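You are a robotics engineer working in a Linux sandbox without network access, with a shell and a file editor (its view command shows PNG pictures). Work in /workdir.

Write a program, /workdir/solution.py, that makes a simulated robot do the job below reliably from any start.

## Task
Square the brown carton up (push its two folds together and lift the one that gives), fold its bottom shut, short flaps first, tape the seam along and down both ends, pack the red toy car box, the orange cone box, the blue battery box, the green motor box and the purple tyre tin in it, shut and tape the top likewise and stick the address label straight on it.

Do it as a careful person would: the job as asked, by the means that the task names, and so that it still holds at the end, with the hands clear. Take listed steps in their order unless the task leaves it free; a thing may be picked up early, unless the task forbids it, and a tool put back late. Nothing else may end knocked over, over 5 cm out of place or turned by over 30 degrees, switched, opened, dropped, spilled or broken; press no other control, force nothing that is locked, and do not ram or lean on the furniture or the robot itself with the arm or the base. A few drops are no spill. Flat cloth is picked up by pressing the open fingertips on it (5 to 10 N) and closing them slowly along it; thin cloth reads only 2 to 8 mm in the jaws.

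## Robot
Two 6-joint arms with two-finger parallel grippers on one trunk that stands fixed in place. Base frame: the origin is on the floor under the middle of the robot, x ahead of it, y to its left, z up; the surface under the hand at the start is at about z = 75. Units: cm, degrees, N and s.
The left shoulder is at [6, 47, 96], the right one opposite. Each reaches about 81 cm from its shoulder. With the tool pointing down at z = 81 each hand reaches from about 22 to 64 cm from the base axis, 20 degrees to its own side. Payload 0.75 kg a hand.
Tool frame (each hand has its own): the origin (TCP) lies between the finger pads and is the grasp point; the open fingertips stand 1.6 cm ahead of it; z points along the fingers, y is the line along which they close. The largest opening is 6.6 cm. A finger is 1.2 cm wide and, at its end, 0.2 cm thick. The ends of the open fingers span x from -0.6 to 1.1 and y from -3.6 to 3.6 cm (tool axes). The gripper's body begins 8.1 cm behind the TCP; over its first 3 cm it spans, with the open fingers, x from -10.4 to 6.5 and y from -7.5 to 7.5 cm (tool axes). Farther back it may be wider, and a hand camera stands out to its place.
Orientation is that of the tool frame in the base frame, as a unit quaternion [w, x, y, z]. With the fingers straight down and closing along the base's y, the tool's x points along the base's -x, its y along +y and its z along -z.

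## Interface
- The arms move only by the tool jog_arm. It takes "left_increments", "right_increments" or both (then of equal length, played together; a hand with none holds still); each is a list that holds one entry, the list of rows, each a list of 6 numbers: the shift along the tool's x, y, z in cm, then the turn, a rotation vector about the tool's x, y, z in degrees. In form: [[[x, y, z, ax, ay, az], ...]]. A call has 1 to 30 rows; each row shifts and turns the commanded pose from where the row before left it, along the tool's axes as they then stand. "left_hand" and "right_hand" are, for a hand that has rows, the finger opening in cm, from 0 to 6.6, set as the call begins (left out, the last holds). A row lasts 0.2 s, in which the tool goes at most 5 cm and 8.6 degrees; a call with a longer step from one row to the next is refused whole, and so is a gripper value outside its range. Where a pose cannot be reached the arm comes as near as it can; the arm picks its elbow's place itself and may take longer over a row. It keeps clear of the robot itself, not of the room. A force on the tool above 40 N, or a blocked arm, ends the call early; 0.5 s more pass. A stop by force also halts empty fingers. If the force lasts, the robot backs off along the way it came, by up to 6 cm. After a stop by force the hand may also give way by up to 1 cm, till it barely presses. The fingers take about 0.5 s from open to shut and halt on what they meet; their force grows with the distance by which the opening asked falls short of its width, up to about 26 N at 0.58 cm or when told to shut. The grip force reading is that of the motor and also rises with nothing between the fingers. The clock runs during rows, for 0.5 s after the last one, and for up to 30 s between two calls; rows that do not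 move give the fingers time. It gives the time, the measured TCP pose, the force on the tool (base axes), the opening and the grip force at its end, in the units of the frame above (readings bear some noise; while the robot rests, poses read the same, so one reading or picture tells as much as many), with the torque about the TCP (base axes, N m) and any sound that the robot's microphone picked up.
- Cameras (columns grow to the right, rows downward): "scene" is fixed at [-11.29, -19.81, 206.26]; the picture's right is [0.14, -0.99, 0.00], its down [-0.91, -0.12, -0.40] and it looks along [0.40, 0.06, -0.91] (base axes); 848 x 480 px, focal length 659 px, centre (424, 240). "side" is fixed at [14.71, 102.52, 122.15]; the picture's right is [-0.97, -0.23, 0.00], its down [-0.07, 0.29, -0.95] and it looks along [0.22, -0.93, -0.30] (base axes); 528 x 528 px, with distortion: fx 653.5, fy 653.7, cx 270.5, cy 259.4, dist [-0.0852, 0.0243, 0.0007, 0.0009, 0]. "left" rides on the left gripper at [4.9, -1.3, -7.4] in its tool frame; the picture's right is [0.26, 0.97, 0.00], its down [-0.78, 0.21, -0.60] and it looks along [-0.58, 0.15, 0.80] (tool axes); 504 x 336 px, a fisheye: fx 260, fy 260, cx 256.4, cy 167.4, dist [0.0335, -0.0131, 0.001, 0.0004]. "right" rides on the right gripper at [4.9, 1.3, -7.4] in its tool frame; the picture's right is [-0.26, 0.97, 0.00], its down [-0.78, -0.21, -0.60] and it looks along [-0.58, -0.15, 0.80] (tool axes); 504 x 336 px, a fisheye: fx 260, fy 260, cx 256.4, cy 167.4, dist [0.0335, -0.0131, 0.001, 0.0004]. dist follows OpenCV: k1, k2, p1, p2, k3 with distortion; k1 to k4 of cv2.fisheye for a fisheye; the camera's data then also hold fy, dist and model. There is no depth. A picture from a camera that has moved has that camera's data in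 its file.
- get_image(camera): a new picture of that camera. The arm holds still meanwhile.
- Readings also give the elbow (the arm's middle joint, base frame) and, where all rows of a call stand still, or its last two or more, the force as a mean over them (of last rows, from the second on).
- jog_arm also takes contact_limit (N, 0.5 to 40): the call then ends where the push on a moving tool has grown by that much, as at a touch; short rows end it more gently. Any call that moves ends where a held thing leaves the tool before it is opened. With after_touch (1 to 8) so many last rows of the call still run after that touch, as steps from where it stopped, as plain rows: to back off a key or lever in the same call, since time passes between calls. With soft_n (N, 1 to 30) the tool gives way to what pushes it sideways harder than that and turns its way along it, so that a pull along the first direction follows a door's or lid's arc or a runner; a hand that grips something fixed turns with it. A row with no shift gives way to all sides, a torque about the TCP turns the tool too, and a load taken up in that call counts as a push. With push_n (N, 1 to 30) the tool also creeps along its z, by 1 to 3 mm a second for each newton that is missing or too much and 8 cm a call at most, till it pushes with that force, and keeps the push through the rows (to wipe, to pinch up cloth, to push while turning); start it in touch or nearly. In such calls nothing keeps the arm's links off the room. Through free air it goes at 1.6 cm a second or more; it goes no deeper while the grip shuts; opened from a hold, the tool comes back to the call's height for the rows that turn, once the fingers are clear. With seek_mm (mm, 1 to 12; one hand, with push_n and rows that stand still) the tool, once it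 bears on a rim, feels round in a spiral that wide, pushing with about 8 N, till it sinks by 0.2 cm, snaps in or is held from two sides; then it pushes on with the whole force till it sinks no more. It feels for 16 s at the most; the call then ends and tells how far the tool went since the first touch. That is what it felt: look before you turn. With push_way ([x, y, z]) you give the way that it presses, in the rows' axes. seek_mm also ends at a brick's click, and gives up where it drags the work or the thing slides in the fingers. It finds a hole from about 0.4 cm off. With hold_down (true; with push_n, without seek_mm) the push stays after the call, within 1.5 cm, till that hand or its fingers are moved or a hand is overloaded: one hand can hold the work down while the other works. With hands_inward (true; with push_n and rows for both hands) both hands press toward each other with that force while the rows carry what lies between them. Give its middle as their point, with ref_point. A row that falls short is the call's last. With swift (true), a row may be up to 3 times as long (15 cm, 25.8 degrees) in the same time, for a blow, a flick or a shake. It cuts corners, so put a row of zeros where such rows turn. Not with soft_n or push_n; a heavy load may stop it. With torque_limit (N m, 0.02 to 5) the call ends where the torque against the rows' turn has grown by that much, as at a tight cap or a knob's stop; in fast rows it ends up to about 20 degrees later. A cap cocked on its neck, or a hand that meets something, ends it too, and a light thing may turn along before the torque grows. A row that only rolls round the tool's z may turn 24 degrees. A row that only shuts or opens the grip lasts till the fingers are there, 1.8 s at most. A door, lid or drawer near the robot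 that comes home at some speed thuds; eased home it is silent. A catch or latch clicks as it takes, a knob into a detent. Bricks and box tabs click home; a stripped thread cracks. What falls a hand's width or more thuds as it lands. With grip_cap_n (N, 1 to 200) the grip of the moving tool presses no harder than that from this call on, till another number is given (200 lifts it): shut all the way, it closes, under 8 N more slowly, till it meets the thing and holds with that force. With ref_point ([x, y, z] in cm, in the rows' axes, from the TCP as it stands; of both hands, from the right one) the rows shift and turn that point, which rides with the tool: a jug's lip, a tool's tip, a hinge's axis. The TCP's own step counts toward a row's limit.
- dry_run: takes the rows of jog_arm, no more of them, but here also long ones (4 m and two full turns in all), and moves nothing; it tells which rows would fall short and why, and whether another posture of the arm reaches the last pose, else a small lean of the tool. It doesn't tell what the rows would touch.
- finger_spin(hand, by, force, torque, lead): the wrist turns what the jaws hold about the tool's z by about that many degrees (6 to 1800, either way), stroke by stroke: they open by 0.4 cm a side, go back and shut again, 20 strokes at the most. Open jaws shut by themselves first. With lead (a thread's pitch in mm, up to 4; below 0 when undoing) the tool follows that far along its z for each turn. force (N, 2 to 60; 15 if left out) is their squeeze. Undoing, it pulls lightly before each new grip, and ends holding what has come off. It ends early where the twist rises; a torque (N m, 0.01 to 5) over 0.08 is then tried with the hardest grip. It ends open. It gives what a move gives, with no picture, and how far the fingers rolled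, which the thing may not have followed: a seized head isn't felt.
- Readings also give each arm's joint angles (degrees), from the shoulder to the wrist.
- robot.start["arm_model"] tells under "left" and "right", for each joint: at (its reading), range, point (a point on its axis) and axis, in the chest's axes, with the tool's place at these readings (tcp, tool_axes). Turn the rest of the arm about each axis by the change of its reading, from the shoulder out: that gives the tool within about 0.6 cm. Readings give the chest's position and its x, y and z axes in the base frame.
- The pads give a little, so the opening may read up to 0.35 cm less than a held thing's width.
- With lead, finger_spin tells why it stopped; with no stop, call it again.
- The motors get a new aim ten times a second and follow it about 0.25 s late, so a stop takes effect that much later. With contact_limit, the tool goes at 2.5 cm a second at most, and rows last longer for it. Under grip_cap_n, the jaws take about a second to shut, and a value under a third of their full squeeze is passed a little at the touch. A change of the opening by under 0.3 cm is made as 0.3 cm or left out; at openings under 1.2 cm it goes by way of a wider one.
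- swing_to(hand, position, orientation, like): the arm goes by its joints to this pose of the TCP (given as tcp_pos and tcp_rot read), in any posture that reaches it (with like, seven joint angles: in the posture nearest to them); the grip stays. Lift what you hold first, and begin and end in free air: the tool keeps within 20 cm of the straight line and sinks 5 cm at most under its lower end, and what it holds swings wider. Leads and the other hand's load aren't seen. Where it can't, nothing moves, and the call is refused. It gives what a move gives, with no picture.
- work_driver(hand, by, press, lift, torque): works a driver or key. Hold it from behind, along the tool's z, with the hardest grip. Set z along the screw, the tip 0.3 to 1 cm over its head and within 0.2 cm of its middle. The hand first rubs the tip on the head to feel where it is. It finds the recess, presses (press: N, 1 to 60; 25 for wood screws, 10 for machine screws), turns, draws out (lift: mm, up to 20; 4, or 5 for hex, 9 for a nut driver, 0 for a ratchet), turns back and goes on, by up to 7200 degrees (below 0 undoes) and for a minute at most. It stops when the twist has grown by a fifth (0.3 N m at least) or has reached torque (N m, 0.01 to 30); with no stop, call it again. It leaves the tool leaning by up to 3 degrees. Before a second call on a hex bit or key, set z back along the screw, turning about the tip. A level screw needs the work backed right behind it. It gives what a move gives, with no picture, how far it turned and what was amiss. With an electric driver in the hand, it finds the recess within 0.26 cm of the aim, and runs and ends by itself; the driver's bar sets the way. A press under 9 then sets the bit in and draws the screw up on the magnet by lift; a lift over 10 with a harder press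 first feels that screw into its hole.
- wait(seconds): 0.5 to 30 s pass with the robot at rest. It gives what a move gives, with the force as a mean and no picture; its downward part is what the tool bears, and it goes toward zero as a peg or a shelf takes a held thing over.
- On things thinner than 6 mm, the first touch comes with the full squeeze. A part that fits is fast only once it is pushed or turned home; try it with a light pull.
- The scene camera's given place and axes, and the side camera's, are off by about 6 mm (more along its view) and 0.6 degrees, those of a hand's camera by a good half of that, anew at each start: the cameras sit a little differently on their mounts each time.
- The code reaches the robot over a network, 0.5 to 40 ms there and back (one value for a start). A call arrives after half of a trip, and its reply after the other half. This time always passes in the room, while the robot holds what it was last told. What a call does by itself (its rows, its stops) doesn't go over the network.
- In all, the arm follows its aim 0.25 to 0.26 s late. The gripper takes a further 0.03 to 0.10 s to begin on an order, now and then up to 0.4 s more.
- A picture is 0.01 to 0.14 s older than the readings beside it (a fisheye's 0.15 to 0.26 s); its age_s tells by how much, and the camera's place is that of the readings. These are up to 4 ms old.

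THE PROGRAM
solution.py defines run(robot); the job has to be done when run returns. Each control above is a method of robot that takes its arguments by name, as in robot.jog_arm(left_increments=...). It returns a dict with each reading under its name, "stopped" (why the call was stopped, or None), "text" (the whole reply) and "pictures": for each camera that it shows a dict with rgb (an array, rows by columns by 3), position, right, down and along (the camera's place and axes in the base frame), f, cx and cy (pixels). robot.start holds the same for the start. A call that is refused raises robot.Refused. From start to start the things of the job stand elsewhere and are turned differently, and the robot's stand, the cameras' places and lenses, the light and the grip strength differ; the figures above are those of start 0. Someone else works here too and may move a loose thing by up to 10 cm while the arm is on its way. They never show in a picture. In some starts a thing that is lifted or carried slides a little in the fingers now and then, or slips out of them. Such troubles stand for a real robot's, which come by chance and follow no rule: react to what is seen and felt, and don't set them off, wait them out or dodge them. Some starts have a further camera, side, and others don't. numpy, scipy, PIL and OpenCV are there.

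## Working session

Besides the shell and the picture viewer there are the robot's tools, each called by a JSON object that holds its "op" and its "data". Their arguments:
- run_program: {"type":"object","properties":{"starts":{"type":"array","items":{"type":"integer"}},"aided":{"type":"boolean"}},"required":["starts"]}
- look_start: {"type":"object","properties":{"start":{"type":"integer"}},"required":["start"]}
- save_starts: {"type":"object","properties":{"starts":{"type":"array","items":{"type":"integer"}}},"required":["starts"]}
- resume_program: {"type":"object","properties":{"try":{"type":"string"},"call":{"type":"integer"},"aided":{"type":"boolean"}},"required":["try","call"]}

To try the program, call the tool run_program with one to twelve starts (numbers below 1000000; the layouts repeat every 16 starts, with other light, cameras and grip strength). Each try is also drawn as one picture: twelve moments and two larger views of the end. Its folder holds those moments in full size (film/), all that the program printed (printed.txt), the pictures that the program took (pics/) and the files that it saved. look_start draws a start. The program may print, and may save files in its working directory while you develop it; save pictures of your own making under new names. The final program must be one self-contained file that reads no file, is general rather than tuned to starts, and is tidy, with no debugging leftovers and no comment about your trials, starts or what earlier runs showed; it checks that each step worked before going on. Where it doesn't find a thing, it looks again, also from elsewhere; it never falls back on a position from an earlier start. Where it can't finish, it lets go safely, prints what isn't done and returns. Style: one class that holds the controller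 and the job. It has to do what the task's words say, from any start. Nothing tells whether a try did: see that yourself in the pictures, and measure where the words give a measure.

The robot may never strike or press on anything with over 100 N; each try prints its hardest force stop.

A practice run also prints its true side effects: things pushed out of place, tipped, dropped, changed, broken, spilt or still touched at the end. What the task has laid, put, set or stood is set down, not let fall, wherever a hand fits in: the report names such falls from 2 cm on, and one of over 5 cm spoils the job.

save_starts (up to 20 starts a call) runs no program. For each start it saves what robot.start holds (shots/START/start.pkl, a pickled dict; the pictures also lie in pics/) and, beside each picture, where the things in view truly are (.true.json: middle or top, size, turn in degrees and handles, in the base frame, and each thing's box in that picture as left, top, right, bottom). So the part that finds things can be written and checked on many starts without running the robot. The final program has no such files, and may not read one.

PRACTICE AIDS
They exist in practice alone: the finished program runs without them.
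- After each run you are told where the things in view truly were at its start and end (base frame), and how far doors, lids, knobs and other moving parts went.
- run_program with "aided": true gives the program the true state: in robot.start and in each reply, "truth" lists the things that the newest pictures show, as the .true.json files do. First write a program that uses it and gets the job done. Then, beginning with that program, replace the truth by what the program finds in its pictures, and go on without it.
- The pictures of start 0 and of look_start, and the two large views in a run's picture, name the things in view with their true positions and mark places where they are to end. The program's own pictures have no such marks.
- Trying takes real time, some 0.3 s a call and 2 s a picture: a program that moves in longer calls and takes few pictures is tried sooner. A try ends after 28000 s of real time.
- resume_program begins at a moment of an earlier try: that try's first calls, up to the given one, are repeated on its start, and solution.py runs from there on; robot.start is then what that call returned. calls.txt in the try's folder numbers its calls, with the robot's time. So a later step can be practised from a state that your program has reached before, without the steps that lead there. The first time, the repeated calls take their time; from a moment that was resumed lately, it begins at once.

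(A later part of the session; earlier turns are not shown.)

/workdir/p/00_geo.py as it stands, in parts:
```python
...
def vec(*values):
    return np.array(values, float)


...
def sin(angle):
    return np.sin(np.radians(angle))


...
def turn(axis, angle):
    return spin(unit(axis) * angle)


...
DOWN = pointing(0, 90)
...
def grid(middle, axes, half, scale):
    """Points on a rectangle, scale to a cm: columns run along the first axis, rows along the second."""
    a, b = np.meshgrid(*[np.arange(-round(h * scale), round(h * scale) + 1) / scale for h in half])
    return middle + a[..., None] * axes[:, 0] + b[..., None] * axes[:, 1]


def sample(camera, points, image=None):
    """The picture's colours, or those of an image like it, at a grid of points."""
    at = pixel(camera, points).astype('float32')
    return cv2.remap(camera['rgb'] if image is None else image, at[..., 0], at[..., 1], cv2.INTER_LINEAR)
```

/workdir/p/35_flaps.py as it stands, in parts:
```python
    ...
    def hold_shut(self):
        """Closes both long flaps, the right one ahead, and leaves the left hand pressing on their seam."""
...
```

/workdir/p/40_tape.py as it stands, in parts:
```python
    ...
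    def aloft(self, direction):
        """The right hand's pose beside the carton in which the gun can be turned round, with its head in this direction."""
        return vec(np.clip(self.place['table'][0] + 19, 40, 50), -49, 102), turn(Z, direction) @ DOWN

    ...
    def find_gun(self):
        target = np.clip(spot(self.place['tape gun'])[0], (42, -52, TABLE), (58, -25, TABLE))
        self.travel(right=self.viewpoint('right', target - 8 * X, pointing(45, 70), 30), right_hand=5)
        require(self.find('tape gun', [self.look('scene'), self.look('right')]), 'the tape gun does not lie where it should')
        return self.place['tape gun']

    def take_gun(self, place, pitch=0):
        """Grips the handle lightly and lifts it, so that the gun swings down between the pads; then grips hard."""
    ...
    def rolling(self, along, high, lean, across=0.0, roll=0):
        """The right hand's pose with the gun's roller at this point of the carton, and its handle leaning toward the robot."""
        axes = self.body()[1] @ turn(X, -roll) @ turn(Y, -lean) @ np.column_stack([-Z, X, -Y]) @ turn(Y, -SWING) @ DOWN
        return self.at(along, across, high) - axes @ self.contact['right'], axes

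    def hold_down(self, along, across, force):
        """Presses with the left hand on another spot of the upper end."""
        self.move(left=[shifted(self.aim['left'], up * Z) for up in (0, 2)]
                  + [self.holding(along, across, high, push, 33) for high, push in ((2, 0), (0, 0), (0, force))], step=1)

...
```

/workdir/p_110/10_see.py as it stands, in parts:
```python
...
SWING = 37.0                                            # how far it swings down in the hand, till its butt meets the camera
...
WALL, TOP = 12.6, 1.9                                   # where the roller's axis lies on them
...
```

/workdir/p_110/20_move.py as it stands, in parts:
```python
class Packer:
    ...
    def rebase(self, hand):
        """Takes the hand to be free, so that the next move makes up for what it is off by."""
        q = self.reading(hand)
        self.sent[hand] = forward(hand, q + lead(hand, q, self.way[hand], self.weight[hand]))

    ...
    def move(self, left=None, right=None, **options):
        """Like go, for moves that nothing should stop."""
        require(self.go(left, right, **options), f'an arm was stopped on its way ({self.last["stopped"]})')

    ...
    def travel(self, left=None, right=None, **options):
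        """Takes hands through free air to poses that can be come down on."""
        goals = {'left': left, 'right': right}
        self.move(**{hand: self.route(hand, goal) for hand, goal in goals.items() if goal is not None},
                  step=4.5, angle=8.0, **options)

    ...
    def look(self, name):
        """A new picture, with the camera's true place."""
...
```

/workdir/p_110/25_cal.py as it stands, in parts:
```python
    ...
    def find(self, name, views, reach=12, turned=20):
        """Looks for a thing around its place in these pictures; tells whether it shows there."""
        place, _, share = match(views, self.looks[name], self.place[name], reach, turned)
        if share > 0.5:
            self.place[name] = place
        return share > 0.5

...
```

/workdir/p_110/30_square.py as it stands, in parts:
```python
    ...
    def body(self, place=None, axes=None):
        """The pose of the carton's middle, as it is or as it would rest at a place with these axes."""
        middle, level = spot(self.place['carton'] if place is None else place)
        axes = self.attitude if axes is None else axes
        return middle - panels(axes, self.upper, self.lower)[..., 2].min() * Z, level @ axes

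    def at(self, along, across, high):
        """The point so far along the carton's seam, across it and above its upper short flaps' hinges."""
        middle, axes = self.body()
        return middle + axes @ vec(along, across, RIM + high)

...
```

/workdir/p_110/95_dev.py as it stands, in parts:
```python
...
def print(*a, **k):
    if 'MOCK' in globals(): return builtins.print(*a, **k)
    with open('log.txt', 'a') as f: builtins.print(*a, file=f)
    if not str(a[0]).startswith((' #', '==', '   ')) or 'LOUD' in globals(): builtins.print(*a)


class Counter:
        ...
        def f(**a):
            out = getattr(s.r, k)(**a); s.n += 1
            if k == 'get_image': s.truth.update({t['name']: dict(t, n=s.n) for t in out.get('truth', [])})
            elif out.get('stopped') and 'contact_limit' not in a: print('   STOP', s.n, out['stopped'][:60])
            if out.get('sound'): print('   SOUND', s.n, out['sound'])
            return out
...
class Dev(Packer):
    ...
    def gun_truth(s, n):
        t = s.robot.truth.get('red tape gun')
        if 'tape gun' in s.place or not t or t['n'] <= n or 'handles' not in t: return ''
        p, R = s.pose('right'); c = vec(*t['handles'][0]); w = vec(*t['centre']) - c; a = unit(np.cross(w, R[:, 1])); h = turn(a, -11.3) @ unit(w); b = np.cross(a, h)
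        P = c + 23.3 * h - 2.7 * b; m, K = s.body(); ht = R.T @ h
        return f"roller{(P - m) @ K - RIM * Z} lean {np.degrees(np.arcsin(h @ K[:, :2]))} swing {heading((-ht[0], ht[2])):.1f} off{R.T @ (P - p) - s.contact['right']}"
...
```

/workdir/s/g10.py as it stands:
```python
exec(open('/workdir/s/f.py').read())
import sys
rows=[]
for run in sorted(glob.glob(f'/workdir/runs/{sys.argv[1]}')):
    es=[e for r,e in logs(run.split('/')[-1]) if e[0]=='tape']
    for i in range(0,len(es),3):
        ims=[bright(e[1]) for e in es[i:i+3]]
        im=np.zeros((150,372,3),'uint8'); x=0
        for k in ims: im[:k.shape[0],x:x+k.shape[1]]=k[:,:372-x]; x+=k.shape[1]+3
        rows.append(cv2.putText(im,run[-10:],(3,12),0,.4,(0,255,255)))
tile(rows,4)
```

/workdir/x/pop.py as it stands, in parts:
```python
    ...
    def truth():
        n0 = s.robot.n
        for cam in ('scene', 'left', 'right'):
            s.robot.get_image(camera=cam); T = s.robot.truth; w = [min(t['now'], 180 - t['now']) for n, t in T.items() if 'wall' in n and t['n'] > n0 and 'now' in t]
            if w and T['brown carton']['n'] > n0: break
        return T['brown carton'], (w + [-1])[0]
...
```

{"op": "resume_program", "data": {"try": "111_start9", "call": 101, "aided": true}}

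```text
start 9: the program ran to its end; ended at 280 s after 44 calls; force stops 0; side effects: none; picture: runs/113_start9/film.png
truly, at the start (base frame, cm): brown carton middle [50.8, -7.2, 75.2], turned -90.0 degrees; red toy car box middle [52.7, 12.8, 77.2], turned 88.0 degrees; brown carton inside top [46.3, -7.2, 82.8], turned -90.0 degrees; orange cone box middle [45.3, 12.6, 77.0], turned 88.0 degrees; blue battery box middle [38.5, 16.1, 77.2], turned 88.0 degrees; green motor box middle [44.7, 23.9, 76.9], turned 88.0 degrees; purple tyre tin middle [52.7, 24.0, 77.2], turned 88.0 degrees; address label middle [63.9, 12.5, 82.5], turned -90.0 degrees; grey order tray middle [46.1, 17.8, 75.6], turned 88.0 degrees; brown carton left bottom flap middle [42.3, -3.7, 75.8], turned to 0.0 degrees (shut 90.0, open 0.0); brown carton front bottom flap middle [41.9, -7.2, 75.2], turned to 0.0 degrees (shut 90.0, open 0.0); brown carton back bottom flap middle [41.9, -22.2, 76.1], turned to 0.0 degrees (shut 90.0, open 0.0); brown carton left wall middle [50.8, -3.7, 75.8], turned to 2.0 degrees (shut 90.0, open 0.0); brown carton right bottom flap middle [42.3, -25.7, 75.4], turned to -0.0 degrees (shut 90.0, open 0.0); brown carton back wall middle [50.8, -22.2, 76.1], turned to 178.0 degrees (shut 90.0, open 0.0); label feeder middle [66.5, 12.5, 78.7], turned -90.0 degrees
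truly, at the end (base frame, cm): brown carton middle [42.3, -4.7, 87.6], turned 170.0 degrees; red toy car box middle [52.7, 12.8, 77.2], turned 88.0 degrees; brown carton inside top [40.9, -12.2, 92.1], turned 170.0 degrees; orange cone box middle [45.3, 12.6, 77.0], turned 88.0 degrees; blue battery box middle [38.5, 16.1, 77.2], turned 88.0 degrees; green motor box middle [44.7, 23.9, 76.9], turned 88.0 degrees; purple tyre tin middle [52.7, 24.0, 77.2], turned 88.0 degrees; address label middle [63.9, 12.5, 82.5], turned -90.0 degrees; grey order tray middle [46.1, 17.8, 75.6], turned 88.0 degrees; brown carton back wall middle [39.4, -19.7, 87.6], turned to 90.9 degrees (shut 90.0, open 0.0); red tape gun middle [51.6, -43.7, 77.9], turned -15.0 degrees; brown carton front bottom flap middle [41.9, -6.7, 95.9], turned to 32.3 degrees (shut 90.0, open 0.0); brown carton back bottom flap middle [39.8, -17.3, 95.6], turned to 40.7 degrees (shut 90.0, open 0.0); brown carton back top flap middle [39.4, -19.7, 78.8], turned to 1.4 degrees (shut 90.0, open 0.0); brown carton front top flap middle [42.3, -4.7, 78.8], turned to 1.0 degrees (shut 90.0, open 0.0); brown carton right bottom flap middle [33.6, -11.0, 92.5], turned to 87.0 degrees (shut 90.0, open 0.0)
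truly, parts that move: brown carton left bottom flap turns from 90 (shut) to 0 (open) degrees: 0 at the start, 0 to 111.2 on the way, 86.2 at the end; brown carton front bottom flap turns from 90 (shut) to 0 (open) degrees: 0 at the start, -2.6 to 87 on the way, 32.3 at the end; brown carton back bottom flap turns from 90 (shut) to 0 (open) degrees: 0 at the start, -1.4 to 85.4 on the way, 40.7 at the end; brown carton left wall turns from 90 (shut) to 0 (open) degrees: 2 at the start, 2 to 89.6 on the way, 89.1 at the end; brown carton right bottom flap turns from 90 (shut) to 0 (open) degrees: -0 at the start, -0 to 89.4 on the way, 87 at the end; brown carton back wall turns from 90 (shut) to 0 (open) degrees: 178 at the start, 90.4 to 178 on the way, 90.9 at the end; brown carton back top flap turns from 90 (shut) to 0 (open) degrees: -0.3 at the start, -1.3 to 1.4 on the way, 1.4 at the end; brown carton front top flap turns from 90 (shut) to 0 (open) degrees: 0.6 at the start, 0.1 to 1.1 on the way, 1 at the end
from 111_start9/state_101.pkl
 #104 confirm 0.18 2.2223206 l[-0.1  0.   0.4] r[ 0.1 -0.1  0.6]  
 #105 pinned l[-0.  -0.1  0.1] r[ 0.4 -0.3 -0.3] C[41.9, -4.2, 87.6] 171.0 t90 fb=-1 lb=111 lw=87 rw=87 
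 #107 near l[-0.4 -0.5  1.3] r[ 0.2 -0.2 -0.5] C[43.0, -4.3, 87.6] 172.0 t90 fb=-1 lb=107 lw=88 rb=79 rw=88 
 #109 short flaps l[-0.3 -0.3  1.2] r[ 0.2 -0.5 -0.6] C[43.2, -4.2, 87.6] 172.0 t90 fb=-1 lb=92 lw=87 rb=85 rw=87 
 #111 found carton [ 41.8 -11.5  -7.5] 0.8 C[43.2, -4.2, 87.6] 172.0 t90 fb=-1 lb=92 lw=87 rb=85 rw=87
 #112 far down l[-0.3 -0.2  1.1] r[ 0.2 -0.2 -0.3] C[43.1, -4.4, 87.6] 171.0 t90 bt=-1 fb=-1 lb=108 lw=88 rb=86 rw=88 
 #114 wedge l[-0.3 -0.2  1. ] r[ 0.9 -0.6  0.8] C[43.1, -4.7, 87.6] 170.0 t90 bb=-1 fb=-1 lb=108 lw=87 rb=87 rw=87 
 #116 wedged l[-0.1 -0.1 -0.2] r[ 0.8 -0.6  0.8] C[43.0, -4.6, 87.6] 170.0 t90 bb=-1 fb=-1 lb=108 lw=87 rb=87 rw=87 
 #120 left 40 l[-0.  -0.  -0.5] r[ 0.7 -0.5  0.9] C[42.9, -4.6, 87.6] 170.0 t90 bb=-1 fb=40 lb=107 lw=87 rb=87 rw=87 
 #123 left 85 l[-0.2  0.  -0.6] r[-0.  -0.3 -0.4] C[42.8, -4.5, 87.6] 170.0 t90 bb=-1 fb=87 lb=90 lw=87 rb=89 rw=87 
 #132 found carton [ 41.1 -11.9 -10.3] 0.8 C[42.7, -4.7, 87.6] 170.0 t90 bb=-1 fb=40 ft=1 rb=83
 #132 square [ 41.1 -11.9  -9.3  86.5] 1700.7974 0.96977335 l[-0.2  0.2 -0. ] r[ 0.  -0.   0.1]  
 #135 confirm 0.03 0.3048401 l[-0.3  0.2  0.1] r[ 0.  -0.1  0.2]  
 #137 right 85 l[-0.3  0.2  0.1] r[-0.  -0.1 -0.5] C[42.2, -4.8, 87.6] 170.0 t90 bb=85 fb=32 lb=89 lw=90 rb=89 rw=90 
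 #145 found carton [ 40.8 -11.8 -10.4] 0.3 C[42.3, -4.7, 87.6] 170.0 t90 bb=41 bt=1 fb=32 rb=87
 #145 square [ 40.8 -11.8  -9.9  88.8] 1672.0294 0.9801252 l[-0.1 -0.   0.1] r[ 0.1 -0.1  0.2]  
== 3 folding its bottom shut #145 t=280
ALL DONE
```

```bash
cd /workdir && python s/g10.py '111*'; for s in 0 1 2 4 6; do echo "--- $s"; s/r 111_start$s ' tape [-0-9]|While|== (4|12)|STOP' 60 100 | sed -E 's/ l\[.*//' | tr '\n' ';' | sed -E 's/([0-9]\.[0-9]{2})[0-9]*/\1/g' | cut -c1-1300; echo; done
```

```text
--- 0
 #227 tape 0.71 0.73; #231 tape -0.0 0.22; #234 tape -0.01 0.01; #288 tape 0.71 0.74; #292 tape 0.65 0.73; #295 tape -0.01 0.01; #337 tape 0.72 0.74; #341 tape 0.67 0.78; #344 tape -0.02 0.01;While taping its bottom: some of the tape is missing; #368 tape 0.72 0.74; #372 tape 0.64 0.72; #375 tape -0.02 0.01; #417 tape 0.71 0.73; #421 tape 0.65 0.76; #424 tape 0.01 1.02;   STOP 434 stopped in row 10 (right hand): the held thing left the tool;While taping its bottom: an arm was stopped on its way (stopped in row 10 (right hand): the held thi; #458 tape 0.71 0.73; #462 tape 0.68 0.78; #465 tape 0.01 0.99; #507 tape 0.71 0.73; #511 tape 0.65 0.74; #514 tape 1.02 1.06;== 4 taping its bottom #518 t=1088;While packing the blue box: the blue box is not to be seen;While packing the blue box: the blue box is not to be seen;While packing the blue box: the blue box is not to be seen;

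--- 1
1: #223 tape 0.93 0.99;1: #227 tape 0.03 0.45;1: #230 tape 0.95 0.98;1: #273 tape 0.91 0.99;1: #277 tape 0.45 0.48;1: #280 tape 0.98 1.0;1:== 4 taping its bottom #284 t=556;1: #763 tape 0.94 0.99;1: #767 tape -0.01 0.51;1: #770 tape 0.88 0.92;1: #813 tape 0.93 0.99;1: #817 tape 0.58 0.62;1: #820 tape 0.86 0.92;1:== 12 taping its top #824 t=1396;12:   STOP 200 stopped in row 27 (right hand): the held thing left the tool;12:While taping its bottom: an arm was stopped on its way (stopped in row 27 (right hand): the held ;12:While taping its bottom: the handle is not between the fingers;12:   STOP 252 stopped in row 4 (right hand): the force on the tool passed ;12:While taping its bottom: an arm was stopped on its way (stopped in row 4 (right hand): the force ;15:While folding its bottom shut: the carton has slid away from the near flap;15:While folding its bottom shut: the carton has slid away from the near flap;15:   STOP 145 stopped in row 20 (left hand): the arm was blocked (hand on ;15:While folding its bottom shut: an arm was stopped on its way (stopped in row 20 (left hand): the ;

--- 2
 #308 tape 0.73 0.81; #312 tape -0.0 0.17; #315 tape -0.01 0.01; #369 tape 0.74 0.8; #373 tape 0.44 0.46; #376 tape 0.92 0.96;== 4 taping its bottom #380 t=726; #858 tape 0.72 0.8; #862 tape -0.0 0.36; #866 tape 0.91 0.92; #909 tape 0.69 0.8; #913 tape 0.37 0.38; #917 tape 0.93 0.95;== 12 taping its top #921 t=1579;

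--- 4
While folding its bottom shut: the carton has slid away from the near flap;While folding its bottom shut: the carton has slid away from the near flap; #283 tape 0.61 0.63; #288 tape -0.01 0.46; #291 tape -0.02 0.0;   STOP 335 stopped in row 14 (right hand): the force on the tool passed;While taping its bottom: an arm was stopped on its way (stopped in row 14 (right hand): the force on; #359 tape 0.62 0.64; #364 tape -0.01 0.46; #367 tape -0.01 0.0; #421 tape 0.62 0.63; #426 tape 0.38 0.39; #429 tape 0.8 0.83;== 4 taping its bottom #433 t=896; #914 tape 0.6 0.63; #918 tape -0.01 0.44; #921 tape 0.84 0.85; #964 tape 0.6 0.62; #968 tape -0.01 0.57; #971 tape 0.82 0.86; #1014 tape 0.6 0.63; #1018 tape -0.02 0.6; #1021 tape 0.85 0.86;While taping its top: some of the tape is missing; #1045 tape 0.6 0.63; #1049 tape -0.01 0.59; #1052 tape 0.83 0.86; #1095 tape 0.59 0.63; #1099 tape 0.5 0.51; #1102 tape 0.81 0.84;== 12 taping its top #1106 t=2011;

--- 6
   STOP 159 stopped in row 7 (right hand): the held thing left the tool;;While taping its bottom: an arm was stopped on its way (stopped in row 7 (right hand): the held thin; #260 tape 0.7 0.73; #264 tape -0.01 0.19; #267 tape -0.01 0.0; #321 tape 0.7 0.73; #325 tape -0.01 0.41; #328 tape -0.02 0.0; #382 tape 0.7 0.73; #386 tape -0.01 0.43; #389 tape 0.85 0.88;While taping its bottom: some of the tape is missing; #413 tape 0.7 0.73; #417 tape -0.01 0.41; #420 tape 0.87 0.91; #463 tape 0.7 0.73; #467 tape -0.01 0.44; #470 tape 0.67 0.7; #513 tape 0.71 0.74; #517 tape -0.02 0.42; #520 tape 0.73 0.74; #563 tape 0.72 0.73; #567 tape -0.01 0.42; #570 tape 0.73 0.75;While taping its bottom: some of the tape is missing;
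```

View /workdir/v/a.png

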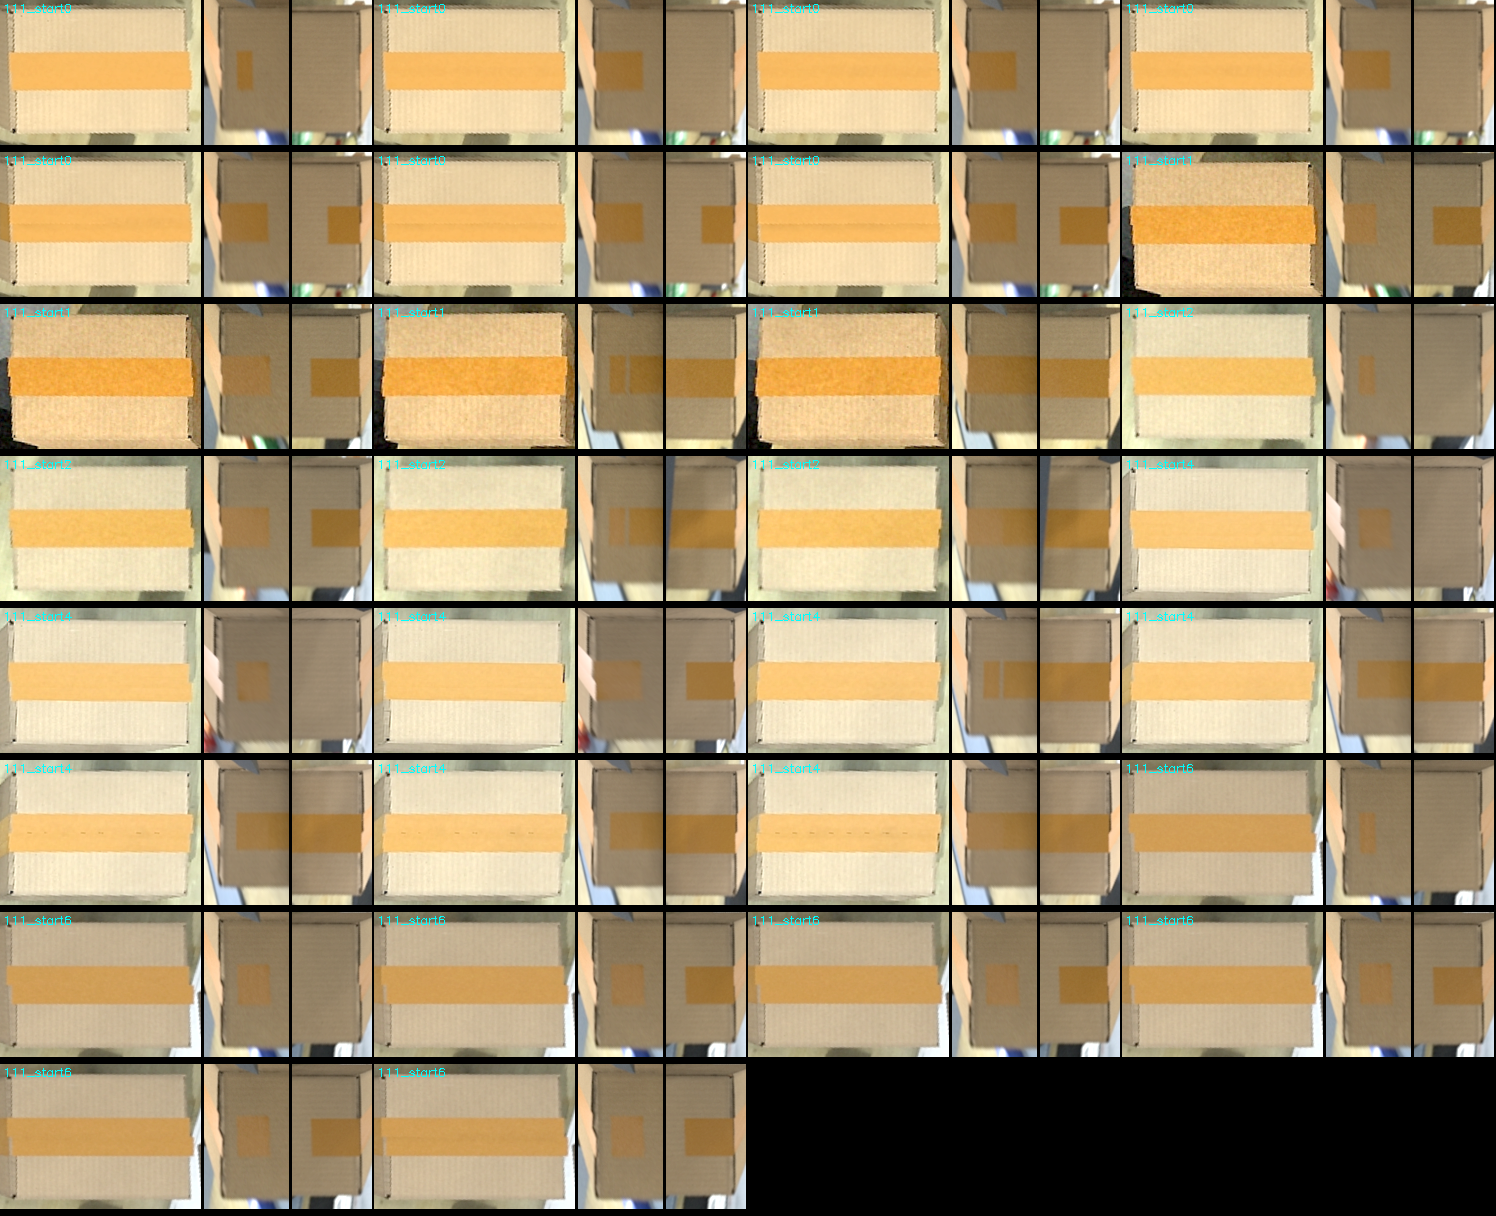

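```bash
cd /workdir && cat > s/w <<'EOF'
#!/bin/bash
# w RUN [n]: wall rolling lines
grep -E 'pressed|rolled| tape [-0-9]|lifted' runs/$1*/log.txt | sed -E 's/ [a-z][a-z]=[-0-9]*//g; s/ t90//; s/ l\[[^]]*\]//; s/ off\[.*//; s/  +/ /g; s/\[ /[/g; s/ \]/]/g; s/(tape -?[0-9]\.[0-9]{1,2})[0-9]* .*/\1/; s/, [-0-9.]+\] / /' | grep -vE 'lean \[ ?-?([0-9]|1[0-9]|2[0-9])\.[0-9]* .*XXX' | sed -n "${2:-1},${3:-40}p" | cut -c1-200
EOF
chmod +x s/w; s/w 111_start0/ 1 0 2>/dev/null; grep -E 'pressed|rolled| tape [-0-9]' runs/111_start0/log.txt | sed -E 's/ [a-z][a-z]=[-0-9]*//g; s/ t90//; s/ l\[[^]]*\]//; s/ off\[.*//; s/  +/ /g; s/\[ /[/g; s/ \]/]/g; s/(tape -?[0-9]\.[0-9]{1,2})[0-9]* .*/\1/' | head -50 | cut -c1-190
```

```text
 #176 pressed [0. 0.7 28.] [1.3 2.1 2.7] -0.09 2.2 r[0.2 0.5 0.8] C[42.8, -8.2, 87.6] 170.0 roller[5.2 0.5 1.9] lean [16.9 0.7] swing 36.9
 #178 rolled [-5.7 -3. -6.6] -0.47 2.2 r[0.8 0. -0.7] C[42.8, -8.3, 87.6] 170.0 roller[13.3 0.2 0.6] lean [19.8 1.2] swing 37.4
 #184 pressed [1.2 -1.2 20.5] [9.9 3.4 4.] 0.26 2.16 r[0.2 0.2 0.7] C[42.8, -8.3, 87.6] 170.0 roller[7.4 -0.2 1.9] lean [1.6 -0.1] swing 35.9
 #187 rolled [7.3 3.8 -1.] 0.26 2.16 r[0. 0.1 -0.2] C[42.8, -8.3, 87.6] 170.0 roller[-11.4 -0.3 1.1] lean [0.6 -0.9] swing 36.2
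 #194 pressed [-4.4 6.6 29.5] [21.7 1.4 0.9] -1.33 2.59 r[-0.4 -0.5 -1.8] C[42.8, -8.3, 87.6] 170.0 roller[13.6 -0.7 -4.4] lean [1.9 -1.5] swing 36.4
 #196 rolled [15.8 1.3 -0.8] -0.61 2.59 r[-0.4 -0. 0.1] C[42.8, -8.3, 87.6] 170.0 roller[13.6 -0.4 -5.7] lean [1.9 -0.7] swing 36.3
 #198 rolled [3.8 -3. -11.] -1.66 2.59 r[-0.5 -0.5 -1.7] C[42.8, -8.3, 87.6] 170.0 roller[13.2 -0.8 0.2] lean [2.4 -1.3] swing 36.3
 #207 pressed [-0.6 0.8 31.7] [-2.6 6.3 -3.4] -0.07 2.16 r[4.6 -1. 1.2] C[42.7, -8.6, 87.6] 170.0 roller[-6.2 -0.8 2.4] lean [78.2 -4.4] swing 36.0
 #209 rolled [-1.8 2.6 3.9] -0.96 2.34 r[7.4 -0.7 2.8] C[42.7, -8.5, 87.6] 170.0 roller[-3.1 -0.7 2.2] lean [85.1 -4.9] swing 32.0
 #227 tape 0.71
 #231 tape -0.0
 #234 tape -0.01
 #255 pressed [-0.1 0.3 31.7] [21.9 2.8 0.1] -1.27 2.59 r[-0.4 -0.3 -2.] C[42.7, -8.6, 87.6] 170.0 roller[13.4 0.6 -4.6] lean [1.1 -0.3] swing 37.4
 #257 rolled [17.7 2.8 -2.1] -0.61 2.59 r[-0.3 0. 0.] C[42.7, -8.5, 87.6] 170.0 roller[13.4 1. -5.7] lean [1.5 0.5] swing 37.6
 #259 rolled [2.3 -3.5 -10.1] -1.61 2.59 r[-0.5 -0.4 -1.8] C[42.7, -8.5, 87.6] 170.0 roller[13.4 0.6 0.1] lean [2.9 0.] swing 37.8
 #268 pressed [-0.6 1.9 31.4] [-2.2 7.2 -1.7] -0.38 2.2 r[3.2 -0.3 1.6] C[42.7, -8.5, 87.6] 170.0 roller[-7.8 1.3 2.3] lean [78.1 -2.8] swing 37.4
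 #270 rolled [-2. 2.9 4.5] -0.8 2.45 r[5.6 -0.4 2.5] C[42.7, -8.5, 87.6] 170.0 roller[-5.1 0.1 2.3] lean [82.6 -7.2] swing 29.5
 #288 tape 0.71
 #292 tape 0.65
 #295 tape -0.01
 #317 pressed [-0.2 0.4 31.6] [-8.1 7.7 -5.9] 0.61 2.27 r[0.4 -0.1 0.2] C[42.7, -8.6, 87.6] 170.0 roller[-12.2 -2.2 -0.5] lean [68.7 -7.1] swing 34.5
 #319 rolled [-5.5 1.8 -0.6] 0.93 2.3 r[0.7 -0.2 0.1] C[42.7, -8.6, 87.6] 170.0 roller[-12.3 -2.4 -5.9] lean [66.1 -7.7] swing 34.3
 #337 tape 0.72
 #341 tape 0.67
 #344 tape -0.02
 #368 tape 0.72
 #372 tape 0.64
 #375 tape -0.02
 #397 pressed [-0.6 -0.9 29.6] [-7.4 6.7 -5.5] 0.53 2.23 r[0.4 0.2 0.2] C[42.7, -8.6, 87.6] 170.0 roller[-12.3 -0.9 -0.3] lean [70. -6.4] swing 34.5
 #399 rolled [-6.5 1.8 -1.2] 0.94 2.3 r[0.8 0.2 -0.] C[42.7, -8.6, 87.6] 170.0 roller[-12.2 -1. -5.7] lean [67.6 -7.] swing 34.4
 #417 tape 0.71
 #421 tape 0.65
 #424 tape 0.01
 #458 tape 0.71
 #462 tape 0.68
 #465 tape 0.01
 #487 pressed [-0.1 0.7 31.2] [-9. 7.1 -4.6] 0.57 2.23 r[0.3 0.1 0.1] C[42.7, -8.6, 87.6] 170.0 roller[-12.2 -0.9 -0.4] lean [70. -6.5] swing 34.8
 #489 rolled [-6.4 2.3 -0.5] 0.9 2.3 r[0.7 0.1 -0.1] C[42.7, -8.6, 87.6] 170.0 roller[-12.1 -1. -5.7] lean [68. -7.1] swing 34.3
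 #507 tape 0.71
 #511 tape 0.65
 #514 tape 1.02
```

```bash
cd /workdir && cat > s/w <<'EOF'
#!/bin/bash
# w RUN far|near [n]: wall rolling lines
[ $2 = far ] && re='roller\[ ?1[2-5]\.[0-9] +[-0-9.]+ +(-[1-9]|-?0\.[0-4])' || re='lean \[ ?[5-9][0-9]\.'
grep -E 'pressed|rolled' runs/$1*/log.txt | grep -E "$re" | sed -E 's/ [a-z][a-z]=[-0-9]*//g; s/ t90//; s/ l\[[^]]*\]//; s/ off\[.*//; s/  +/ /g; s/\[ /[/g; s/ \]/]/g; s/pressed \[[^]]*\]/P/; s/rolled/r/; s/^runs.[0-9]*_start//; s/.log.txt//; s/, [-0-9.]+\] /] /; s/roller//; s/lean //; s/swing //' | head -${3:-40} | cut -c1-200
EOF
for s in 1/ 2 4 6; do echo "-- $s"; s/w 111_start$s near 12; done 2>&1 | sed 's/runs.111_start1..log.txt.*//' ; grep -E 'pressed|rolled' runs/111_start1/log.txt | grep -E 'lean \[ ?[5-9][0-9]\.' | sed -E 's/ [a-z][a-z]=[-0-9]*//g; s/ off.*//' | cut -c1-200; grep -A3 -B3 'STOP 335' runs/111_start4/log.txt | sed -E 's/ [a-z][a-z]=[-0-9]*//g; s/ off.*//' | cut -c1-200; grep -E '^33[2-5] ' runs/111_start4/calls.txt | cut -c1-250
```

```text
-- 1/
grep: runs/111_start1/*/log.txt: No such file or directory
-- 2
 #288 P [-3.7 7.6 -4.9] -0.08 2.19 r[4.7 -1.2 1.] C[39.8, -3.3] 167.0 [-6.7 -0.3 2.2] [78.7 -2.8] 37.7
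 #290 r [-1.2 2.3 4.8] -0.99 2.32 r[7.4 -0.9 3.] C[39.8, -3.4] 167.0 [-3.7 -0.3 2.3] [85.9 -4.1] 32.7
 #349 P [-9.3 4.3 -3.9] 0.77 2.19 r[-0.8 0.6 0.3] C[39.8, -3.5] 167.0 [-12.7 1.6 1.] [75.4 0.4] 39.1
 #351 r [-9.7 1.9 -0.4] 0.73 2.19 r[-0.8 0.3 -0.] C[39.8, -3.4] 167.0 [-12.8 0.3 -4.3] [73.8 -3.4] 36.6
 #838 P [-8. 5.1 -6.9] 0.66 2.32 r[-0. 0.2 -0.3] C[39.1, -4.8] -7.0 [-12.8 0.1 -2.1] [67.2 -3.5] 38.4
 #840 r [-8.6 -1.7 10.7] 0.57 2.38 r[0.4 1.1 1.7] C[39.1, -4.8] -7.0 [-12.9 -0.6 -5.] [67. -6.8] 33.4
-- 4
 #263 P [-9.4 7.4 -6.1] 0.61 2.18 r[-0.2 0.2 -0.2] C[45.8, -4.6] 173.0 [-12.5 -1.2 -0.4] [71.4 -5.8] 35.0
 #265 r [-7.5 1.5 0.8] 1.06 2.22 r[0.3 0.2 0.] C[45.8, -4.6] 173.0 [-12.5 -1.3 -5.8] [68.3 -6.3] 35.0
 #401 P [-7.5 7.3 -6.8] 0.77 2.22 r[-0.3 0.2 -0.2] C[45.8, -4.1] 173.0 [-12.5 -1.1 -1.1] [70.2 -5.8] 35.1
 #403 r [-8.3 1.2 0.9] 1.1 2.26 r[-0. 0.3 0.1] C[45.8, -4.1] 173.0 [-12.6 -1.2 -5.9] [68.4 -6.3] 34.8
 #894 P [-9. 6.5 -8.5] 0.68 2.18 r[-0.3 0.1 -0.1] C[42.5, -5.1] -11.0 [-12.5 -1.1 -0.9] [70.3 -5.3] 35.8
 #896 r [-6.4 0.5 0.1] 1.03 2.26 r[0. 0.1 0.1] C[42.6, -5.1] -11.0 [-12.6 -1.2 -5.8] [68.5 -5.9] 35.5
-- 6
 #240 P [-8.6 9.1 -5.8] 0.94 2.33 r[-0. 0.1 -0.1] C[44.0, -2.3] 165.0 [-12.8 5.4 -3.9] [59. 13.8] 56.3
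 #242 r [-7.9 1.8 -0.1] 1.1 2.35 r[0.1 0.2 0.2] C[44.0, -2.3] 165.0 [-12.6 5.1 -8.3] [59.7 12.7] 54.9
 #301 P [-6.7 9.2 -5.4] 0.72 2.35 r[0.6 -0.2 -0.4] C[44.0, -2.1] 165.0 [-12.6 -1.8 -2.7] [63.7 -9.3] 33.4
 #303 r [-6.3 2.5 -0.8] 0.77 2.48 r[1.2 -0.4 -0.] C[44.0, -2.1] 165.0 [-13. -3.1 -8.] [59.1 -13.2] 29.8
 #362 P [-9. 6.9 -6.5] 1.15 2.21 r[-0.9 0.4 -0.3] C[44.0, -2.3] 165.0 [-12.7 -0.2 -0.1] [73.5 -1.1] 38.7
 #364 r [-8.8 4.3 -0.4] 1.2 2.21 r[-0.9 0.5 -0.2] C[44.0, -2.3] 165.0 [-12.7 -0.4 -4.8] [73.5 -1.6] 38.4
 #203 pressed [ 0.8 -0.4 30.7] [-9.5  3.2 -3.8] 0.78 2.15 l[-0.   0.1 -0.6] r[-0.9  0.6  0.1] C[42.8, -3.2, 87.6] 167.0 t90 roller[-12.6  -0.2   0.9] lean [75.2 -2. ] swing 36.7
 #205 rolled [-10.1   3.1   0.1] 0.99 2.15 l[-0.   0.1 -0.6] r[-0.9  0.6 -0.2] C[42.8, -3.2, 87.6] 167.0 t90 roller[-12.6  -0.7  -4.2] lean [74.3 -3.4] swing 35.9
 #743 pressed [ 1.1 -4.2 30.2] [-8.8  5.  -6.8] 1.06 2.15 l[-0.2  0.1 -0.3] r[-0.8  0.3 -0.3] C[41.9, -4.2, 80.2] -11.0 t90 roller[-12.5  -0.7   0.5] lean [74.4 -3.2] swing 36.6
 #745 rolled [-10.    1.5  -0.1] 1.16 2.15 l[-0.2  0.1 -0.4] r[-0.8  0.3  0.1] C[41.9, -4.2, 80.2] -11.0 t90 roller[-12.6  -0.6  -3.9] lean [74.4 -3.2] swing 36.6
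 #316 rolled [ 0.8 -0.4 -3.8] -0.13 0.0 l[ 0.1  0.2 -0.2] r[-6.6  1.3 -2.1] C[45.8, -4.4, 87.6] 173.0 t90 
 #325 pressed [ 0.  -0.3 31.5] [-1.4  7.5 -1.2] -0.02 0.0 l[ 0.1  0.2 -0.3] r[ 4.3 -0.7  0.2] C[45.8, -4.3, 87.6] 173.0 t90 
 #327 rolled [-0.2  1.5  3.7] 0.18 0.0 l[ 0.1  0.2 -0.3] r[ 6.7 -0.8  0.5] C[45.8, -4.3, 87.6] 173.0 t90 
   STOP 335 stopped in row 14 (right hand): the force on the tool passed
While taping its bottom: an arm was stopped on its way (stopped in row 14 (right hand): the force on the tool passed its limit at 55 N (the readings are from after the stop); the commanded pose is now
 #351 fallen [ 52.2 -41.3  20.6   0.    0.1] [ 52.2 -41.5  20.5  -0.   -0. ] G[49.2, -43.9, 77.9] 21.0 t0 h[[41.1, -48.9, 77.9]] l[-0.1  0.  -0.2] r[ 0.1 -0.3  0.2]  
 #358 found carton [ 44.5 -12.   -7.6] 0.2 C[45.8, -4.3, 87.6] 173.0 t90
332 678.4 s jog_arm
333 679.8 s jog_arm
334 681.5 s jog_arm
335 684.8 s jog_arm
```

```bash
cd /workdir && sed -i 's#runs/$1\*/log.txt#runs/$1/log.txt#' s/w; for s in 1 2 4 6; do echo "-- $s"; s/w 111_start$s far 21 | sed -E 's/ C\[.*\] -?[0-9.]+ \[/ [/' ; done 2>&1 | cut -c1-110; grep -E 'lifted' runs/111*/log.txt | sed -E 's/ [a-z][a-z]=[-0-9]*//g; s/ l\[.*swing/ swing/; s/runs.111_start//; s/.log.txt//; s/ l\[.*//' | tr '\n' ';' | cut -c1-1800
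```

```text
-- 1
 #251 P [11.9 -0.4 -6.1] -1.57 2.55 r[-0.1 -0.8 -2.2] [13.1 0.5 -4.6] [0.8 -1.] 37.8
 #253 r [16.6 1.7 -0.8] -0.99 2.55 r[0.1 -0.4 0.5] [12.9 1.2 -5.] [1.5 1.2] 38.4
 #732 r [11.6 -0.4 -0.4] -1.34 2.55 r[0.1 -0.6 -0.5] [13.1 -0.2 -5.9] [2.4 -0.] 37.1
 #791 P [16.9 0.8 -1.6] -1.62 2.55 r[0.1 -0.7 -1.4] [12.9 1. -3.7] [0.8 1.] 38.7
-- 2
 #275 P [17.7 0.5 -1.5] -1.25 2.59 r[-0.2 -0.4 -1.7] [12.7 -0.4 -4.3] [0.3 -1.7] 36.4
 #277 r [12.5 1.1 -0.6] -1.04 2.59 r[-0.1 -0.2 -1.1] [12.8 0.2 -7.] [1.2 -0.2] 37.2
 #336 P [15. 0.9 -3.7] -1.38 2.59 r[-0.2 -0.6 -1.9] [12.7 0.6 -4.3] [0.8 -0.9] 37.2
 #338 r [13.8 0.2 -0.5] -1.07 2.62 r[-0.2 -0.5 -1.2] [12.7 0.6 -6.7] [0.8 -0.9] 37.2
 #340 r [10.8 -2.5 -9.9] -1.84 2.7 r[-0.7 -0.5 -2.9] [12.7 0.6 -1.] [3.3 -1.1] 37.3
 #825 P [15.5 2. -3.2] -1.54 2.62 r[-0.2 -0.5 -1.3] [12.8 -0.2 -3.7] [1.7 -0.5] 36.9
 #827 r [7.5 -1.4 -0.9] -0.9 2.62 r[-0.2 -0.4 -0.1] [12.7 0.1 -5.6] [1.6 0.3] 37.3
 #887 P [16.4 2.1 -2.] -1.53 2.62 r[-0.1 -0.5 -1.3] [12.8 1.4 -4.] [1.5 1.4] 38.9
 #889 r [8.1 -0.3 -1.6] -1.19 2.62 r[-0.2 -0.3 -0.3] [12.7 1.5 -6.1] [1.9 1.7] 38.6
-- 4
 #250 P [24. 3.9 2.3] -1.39 2.5 r[0.3 -0.5 -1.6] [13.1 -0.2 -3.1] [12.2 0.4] 37.8
 #252 r [18.4 3.7 1.7] -0.69 2.5 r[0.3 -0. 0.3] [13.3 0.3 -4.4] [12.3 1.7] 38.1
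 #388 P [20.8 4.9 1.] -1.1 2.54 r[0.1 -0.6 -1.6] [13.1 -0.3 -3.1] [12.5 -0.5] 37.6
 #390 r [18.8 4.4 3.2] -0.66 2.54 r[0.3 -0.1 0.3] [13.3 0. -4.4] [13.2 0.3] 37.2
 #881 P [18. 1.6 -2.4] -1.53 2.54 r[-0.2 -0.6 -1.5] [12.9 -0.6 -4.] [1.1 -0.3] 37.3
 #946 r [10.3 -1.7 -9.8] -2.11 2.57 r[-0.6 -0.8 -1.5] [12.8 -0.5 0.4] [5. -1.1] 36.1
 #992 P [18.2 2. -2.4] -1.48 2.57 r[-0.1 -0.6 -1.7] [12.8 -0.8 -4.1] [0.9 0.8] 38.7
 #1073 P [17.8 2.3 -2.] -1.42 2.54 r[-0. -0.5 -1.6] [12.9 -0.1 -3.9] [1. 0.3] 38.0
-- 6
 #227 P [21.1 4.2 -2.9] -1.28 2.66 r[-0.6 -0.5 -2.8] [13.1 -1.4 -5.7] [1.7 -3.6] 34.8
 #229 r [17.1 3.1 -1.9] -0.77 2.66 r[-0.5 0. -0.4] [12.8 -0.6 -6.4] [1.7 -1.5] 35.7
 #231 r [6.8 -2.5 -8.8] -1.42 2.81 r[-1.2 -0.3 -2.7] [12.9 -1.4 -1.3] [4.2 -3.7] 34.5
 #349 P [6.2 -2.5 -8.] -1.33 2.66 r[-0.5 -0.6 -2.6] [12.8 -1.4 -5.1] [0.4 -1.3] 37.4
 #351 r [15.8 2. -1.5] -0.85 2.66 r[-0.4 -0.2 -0.] [12.8 -1. -5.6] [1.8 0.5] 37.8
 #445 r [6.7 -2.3 -8.8] -1.46 2.88 r[-1.3 -0.3 -2.7] [12.9 -0.6 -1.1] [4.1 -1.] 37.4
 #491 P [22. 3.7 -2.] -1.36 2.7 r[-0.5 -0.8 -2.6] [12.9 0.3 -5.1] [0.8 -0.5] 38.4
 #493 r [16.3 3.5 -2.1] -0.7 2.7 r[-0.4 -0.2 -0.] [13.2 0.7 -5.8] [2.5 0.6] 37.9
 #541 P [19.8 2.4 -1.] -1.22 2.68 r[-0.4 -0.6 -2.1] [12.8 -1. -4.6] [0.6 0.1] 38.6
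 #543 r [15.5 2.5 -2.2] -0.71 2.68 r[-0.3 -0.2 0.1] [12.9 -0.7 -5.6] [1.6 1.1] 38.5
0: #167 lifted 2.23 swing 37.7 off[-0.6 -0.   0.3];0: #246 lifted 2.23 swing 37.4 off[-0.7 -0.1  0.2];0: #307 lifted 2.23 swing 37.8 off[-0.6 -0.   0.3];0: #387 lifted 2.23 swing 38.4 off[-0.4  0.   0.5];0: #477 lifted 2.23 swing 39.0 off[-0.2 -0.1  0.6];1: #163 lifted 2.22 swing 38.2 off[-0.2  0.3  0.4];1: #242 lifted 2.18 swing 37.6 off[-0.3  0.5  0.2];1: #703 lifted 2.22 swing 37.4 off[-0.3  0.2  0.2];1: #782 lifted 2.22 swing 37.5 off[-0.4  0.3  0.3];12: #164 lifted 2.18 swing 36.8 off[-0.3 -0.1 -0.1];2: #248 lifted 2.21 swing 37.6 off[-0.5  0.   0.2];2: #327 lifted 2.21 swing 37.4 off[-0.3  0.1  0. ];2: #798 lifted 2.21 swing 37.3 off[-0.5  0.3  0.1];2: #878 lifted 2.24 swing 38.1 off[-0.3  0.1  0.5];4: #223 lifted 2.22 swing 37.6 off[-0.3 -0.2  0.2];4: #303 lifted 0.0;4: #379 lifted 2.22 swing 39.1 off[ 0.2 -0.3  0.7];4: #854 lifted 2.18 swing 37.2 off[-0.4 -0.4  0.1];4: #933 lifted 2.18 swing 37.2 off[-0.5 -0.   0. ];4: #983 lifted 2.22 swing 37.2 off[-0.3 -0.2  0.1];4: #1064 lifted 2.18 swing 38.5 off[ 0.1 -0.3  0.4];6: #200 lifted 2.19 swing 37.6 off[-0.2 -0.4  0.2];6: #279 lifted 2.22 swing 37.6 off[-0.  -0.3  0.2];6: #340 lifted 2.22 swing 37.5 off[-0.  -0.4  0.2];6: #432 lifted 2.23 swing 38.0 off[-0.1 -0.4  0.4];6: #482 lifted 2.23 swing 38.1 off[ 0.1 -0.3  0.3];6: #532 lifted 2.22 swing 37.5 off[-0.1 -0.3  0.1];
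```

```bash
cd /workdir && ls runs/111_start2/state*; cat > x/rule.py <<'EOF'
LOUD = 1
LAST = 4
STEP = 4
def profile(s):
    seen = s.look('scene')
    plane = grid(s.at(0, 0, 0.7), s.body()[1], (11, 6.5), 4)
    colours = cv2.blur(sample(seen, plane).astype('float32') * s.gains['scene'], (3, 3)) + 2
    red = np.log(colours[..., 0] / colours[..., 2])
    base = np.median(np.r_[red[:10], red[-10:]])
    return np.array([np.median(red[19:24], axis=0), np.median(red[29:34], axis=0)]) - base > 0.35
def rolled(s, along, high, across, tilt, skew, lean=10):
    axes = s.body()[1] @ turn(Z, skew) @ turn(X, -tilt) @ turn(Y, -lean) @ np.column_stack([-Z, X, -Y]) @ turn(Y, -SWING) @ DOWN
    return s.at(along, across, high + 2.5 * abs(sin(tilt))) - axes @ s.contact['right'], axes
def series(s, name, along, trials):
    away = s.rolling(along / 2, TOP + 4, 10, -14)
    s.move(right=away); before = profile(s)
    for across, tilt, skew, force in trials:
        try:
            s.move(right=[rolled(s, along, TOP + 3, across, tilt, skew), rolled(s, along, TOP + 1, across, tilt, skew)], step=2)
            pose = rolled(s, along, TOP - 0.5 if force > 0 else TOP - force * -1 * -1, across, tilt, skew)
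            s.move(right=pose, step=0.7, touching=['right'])
            if force > 0: s.move(right=[pose] * 10, push_n=force, push_way=(-Z @ pose[1]).tolist(), touching=['right'])
            n = s.robot.n; s.look('scene'); truth = s.gun_truth(n); f = vec(*s.last['right_force']); tq = vec(*s.last['right_torque']); p, R = s.pose('right')
            tw = tq + np.cross(20 * R[:, 2], f) / 100
            s.aim['right'] = s.pose('right'); s.rebase('right')
            s.move(right=[rolled(s, along, TOP + 3, across, tilt, skew), away], step=3)
        except RuntimeError as e:
            print('   ', name, across, tilt, skew, 'ERR', e); continue
        now = profile(s); gain = (now & ~before).sum(1)
        print('   ', name, across, tilt, skew, force, gain, truth[6:truth.find('swing')], f'fz {f[2]:.1f} tw', np.round(tw, 2).tolist() if force <= 0 else '')
        if gain.max() > 3: print('   ', ''.join('#' if v else '.' for v in now[0])); print('   ', ''.join('#' if v else '.' for v in now[1])); return
def PATCH(s):
    s.hold_shut(); s.take_gun(s.find_gun()); s.travel(right=s.aloft(-60)); s.find('carton', [s.look('scene')], 4)
    way_in = [s.rolling(6, TOP + 3.5, 15, across) for across in (-20, -12, 0)]
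    s.travel(right=way_in[0]); s.move(right=way_in)
    series(s, 'left', 10, [(a, 0, 0, 3) for a in (3.2, 2.6, 2.1, 1.6, 1.1, 0.5, 0)])
    series(s, 'right', 7, [(-a, 0, 0, 3) for a in (3.2, 2.6, 2.1, 1.6, 1.1, 0.5, 0)])
    series(s, 'skew', 4, [(0, 0, -a, 3) for a in (36, 28, 22, 16, 10, 0)])
    s.move(right=s.rolling(8, TOP + 4, 10, -14)); s.hold_down(3, 6, 15)
    series(s, 'tilt+', -1.5, [(0, a, 0, 3) for a in (22, 17, 13, 9, 5, 0)])
    series(s, 'tilt-', -4.5, [(0, -a, 0, 3) for a in (22, 17, 13, 9, 5, 0)])
    series(s, 'tilt6 left', -7.2, [(a, 6, 0, 3) for a in (2.6, 2.1, 1.6, 1.1, 0.5, 0)])
    series(s, 'tilt6 right', -10, [(-a, 6, 0, 3) for a in (2.6, 2.1, 1.6, 1.1, 0.5, 0, -0.5)])
EOF
sed -i 's/TOP - force \* -1 \* -1/TOP + force/' x/rule.py; p/x rule
```

```text
runs/111_start2/state_169.pkl
runs/111_start2/state_186.pkl
runs/111_start2/state_230.pkl
runs/111_start2/state_380.pkl
runs/111_start2/state_40.pkl
runs/111_start2/state_417.pkl
runs/111_start2/state_477.pkl
runs/111_start2/state_539.pkl
runs/111_start2/state_602.pkl
runs/111_start2/state_661.pkl
runs/111_start2/state_722.pkl
runs/111_start2/state_781.pkl
runs/111_start2/state_921.pkl
runs/111_start2/state_961.pkl
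```

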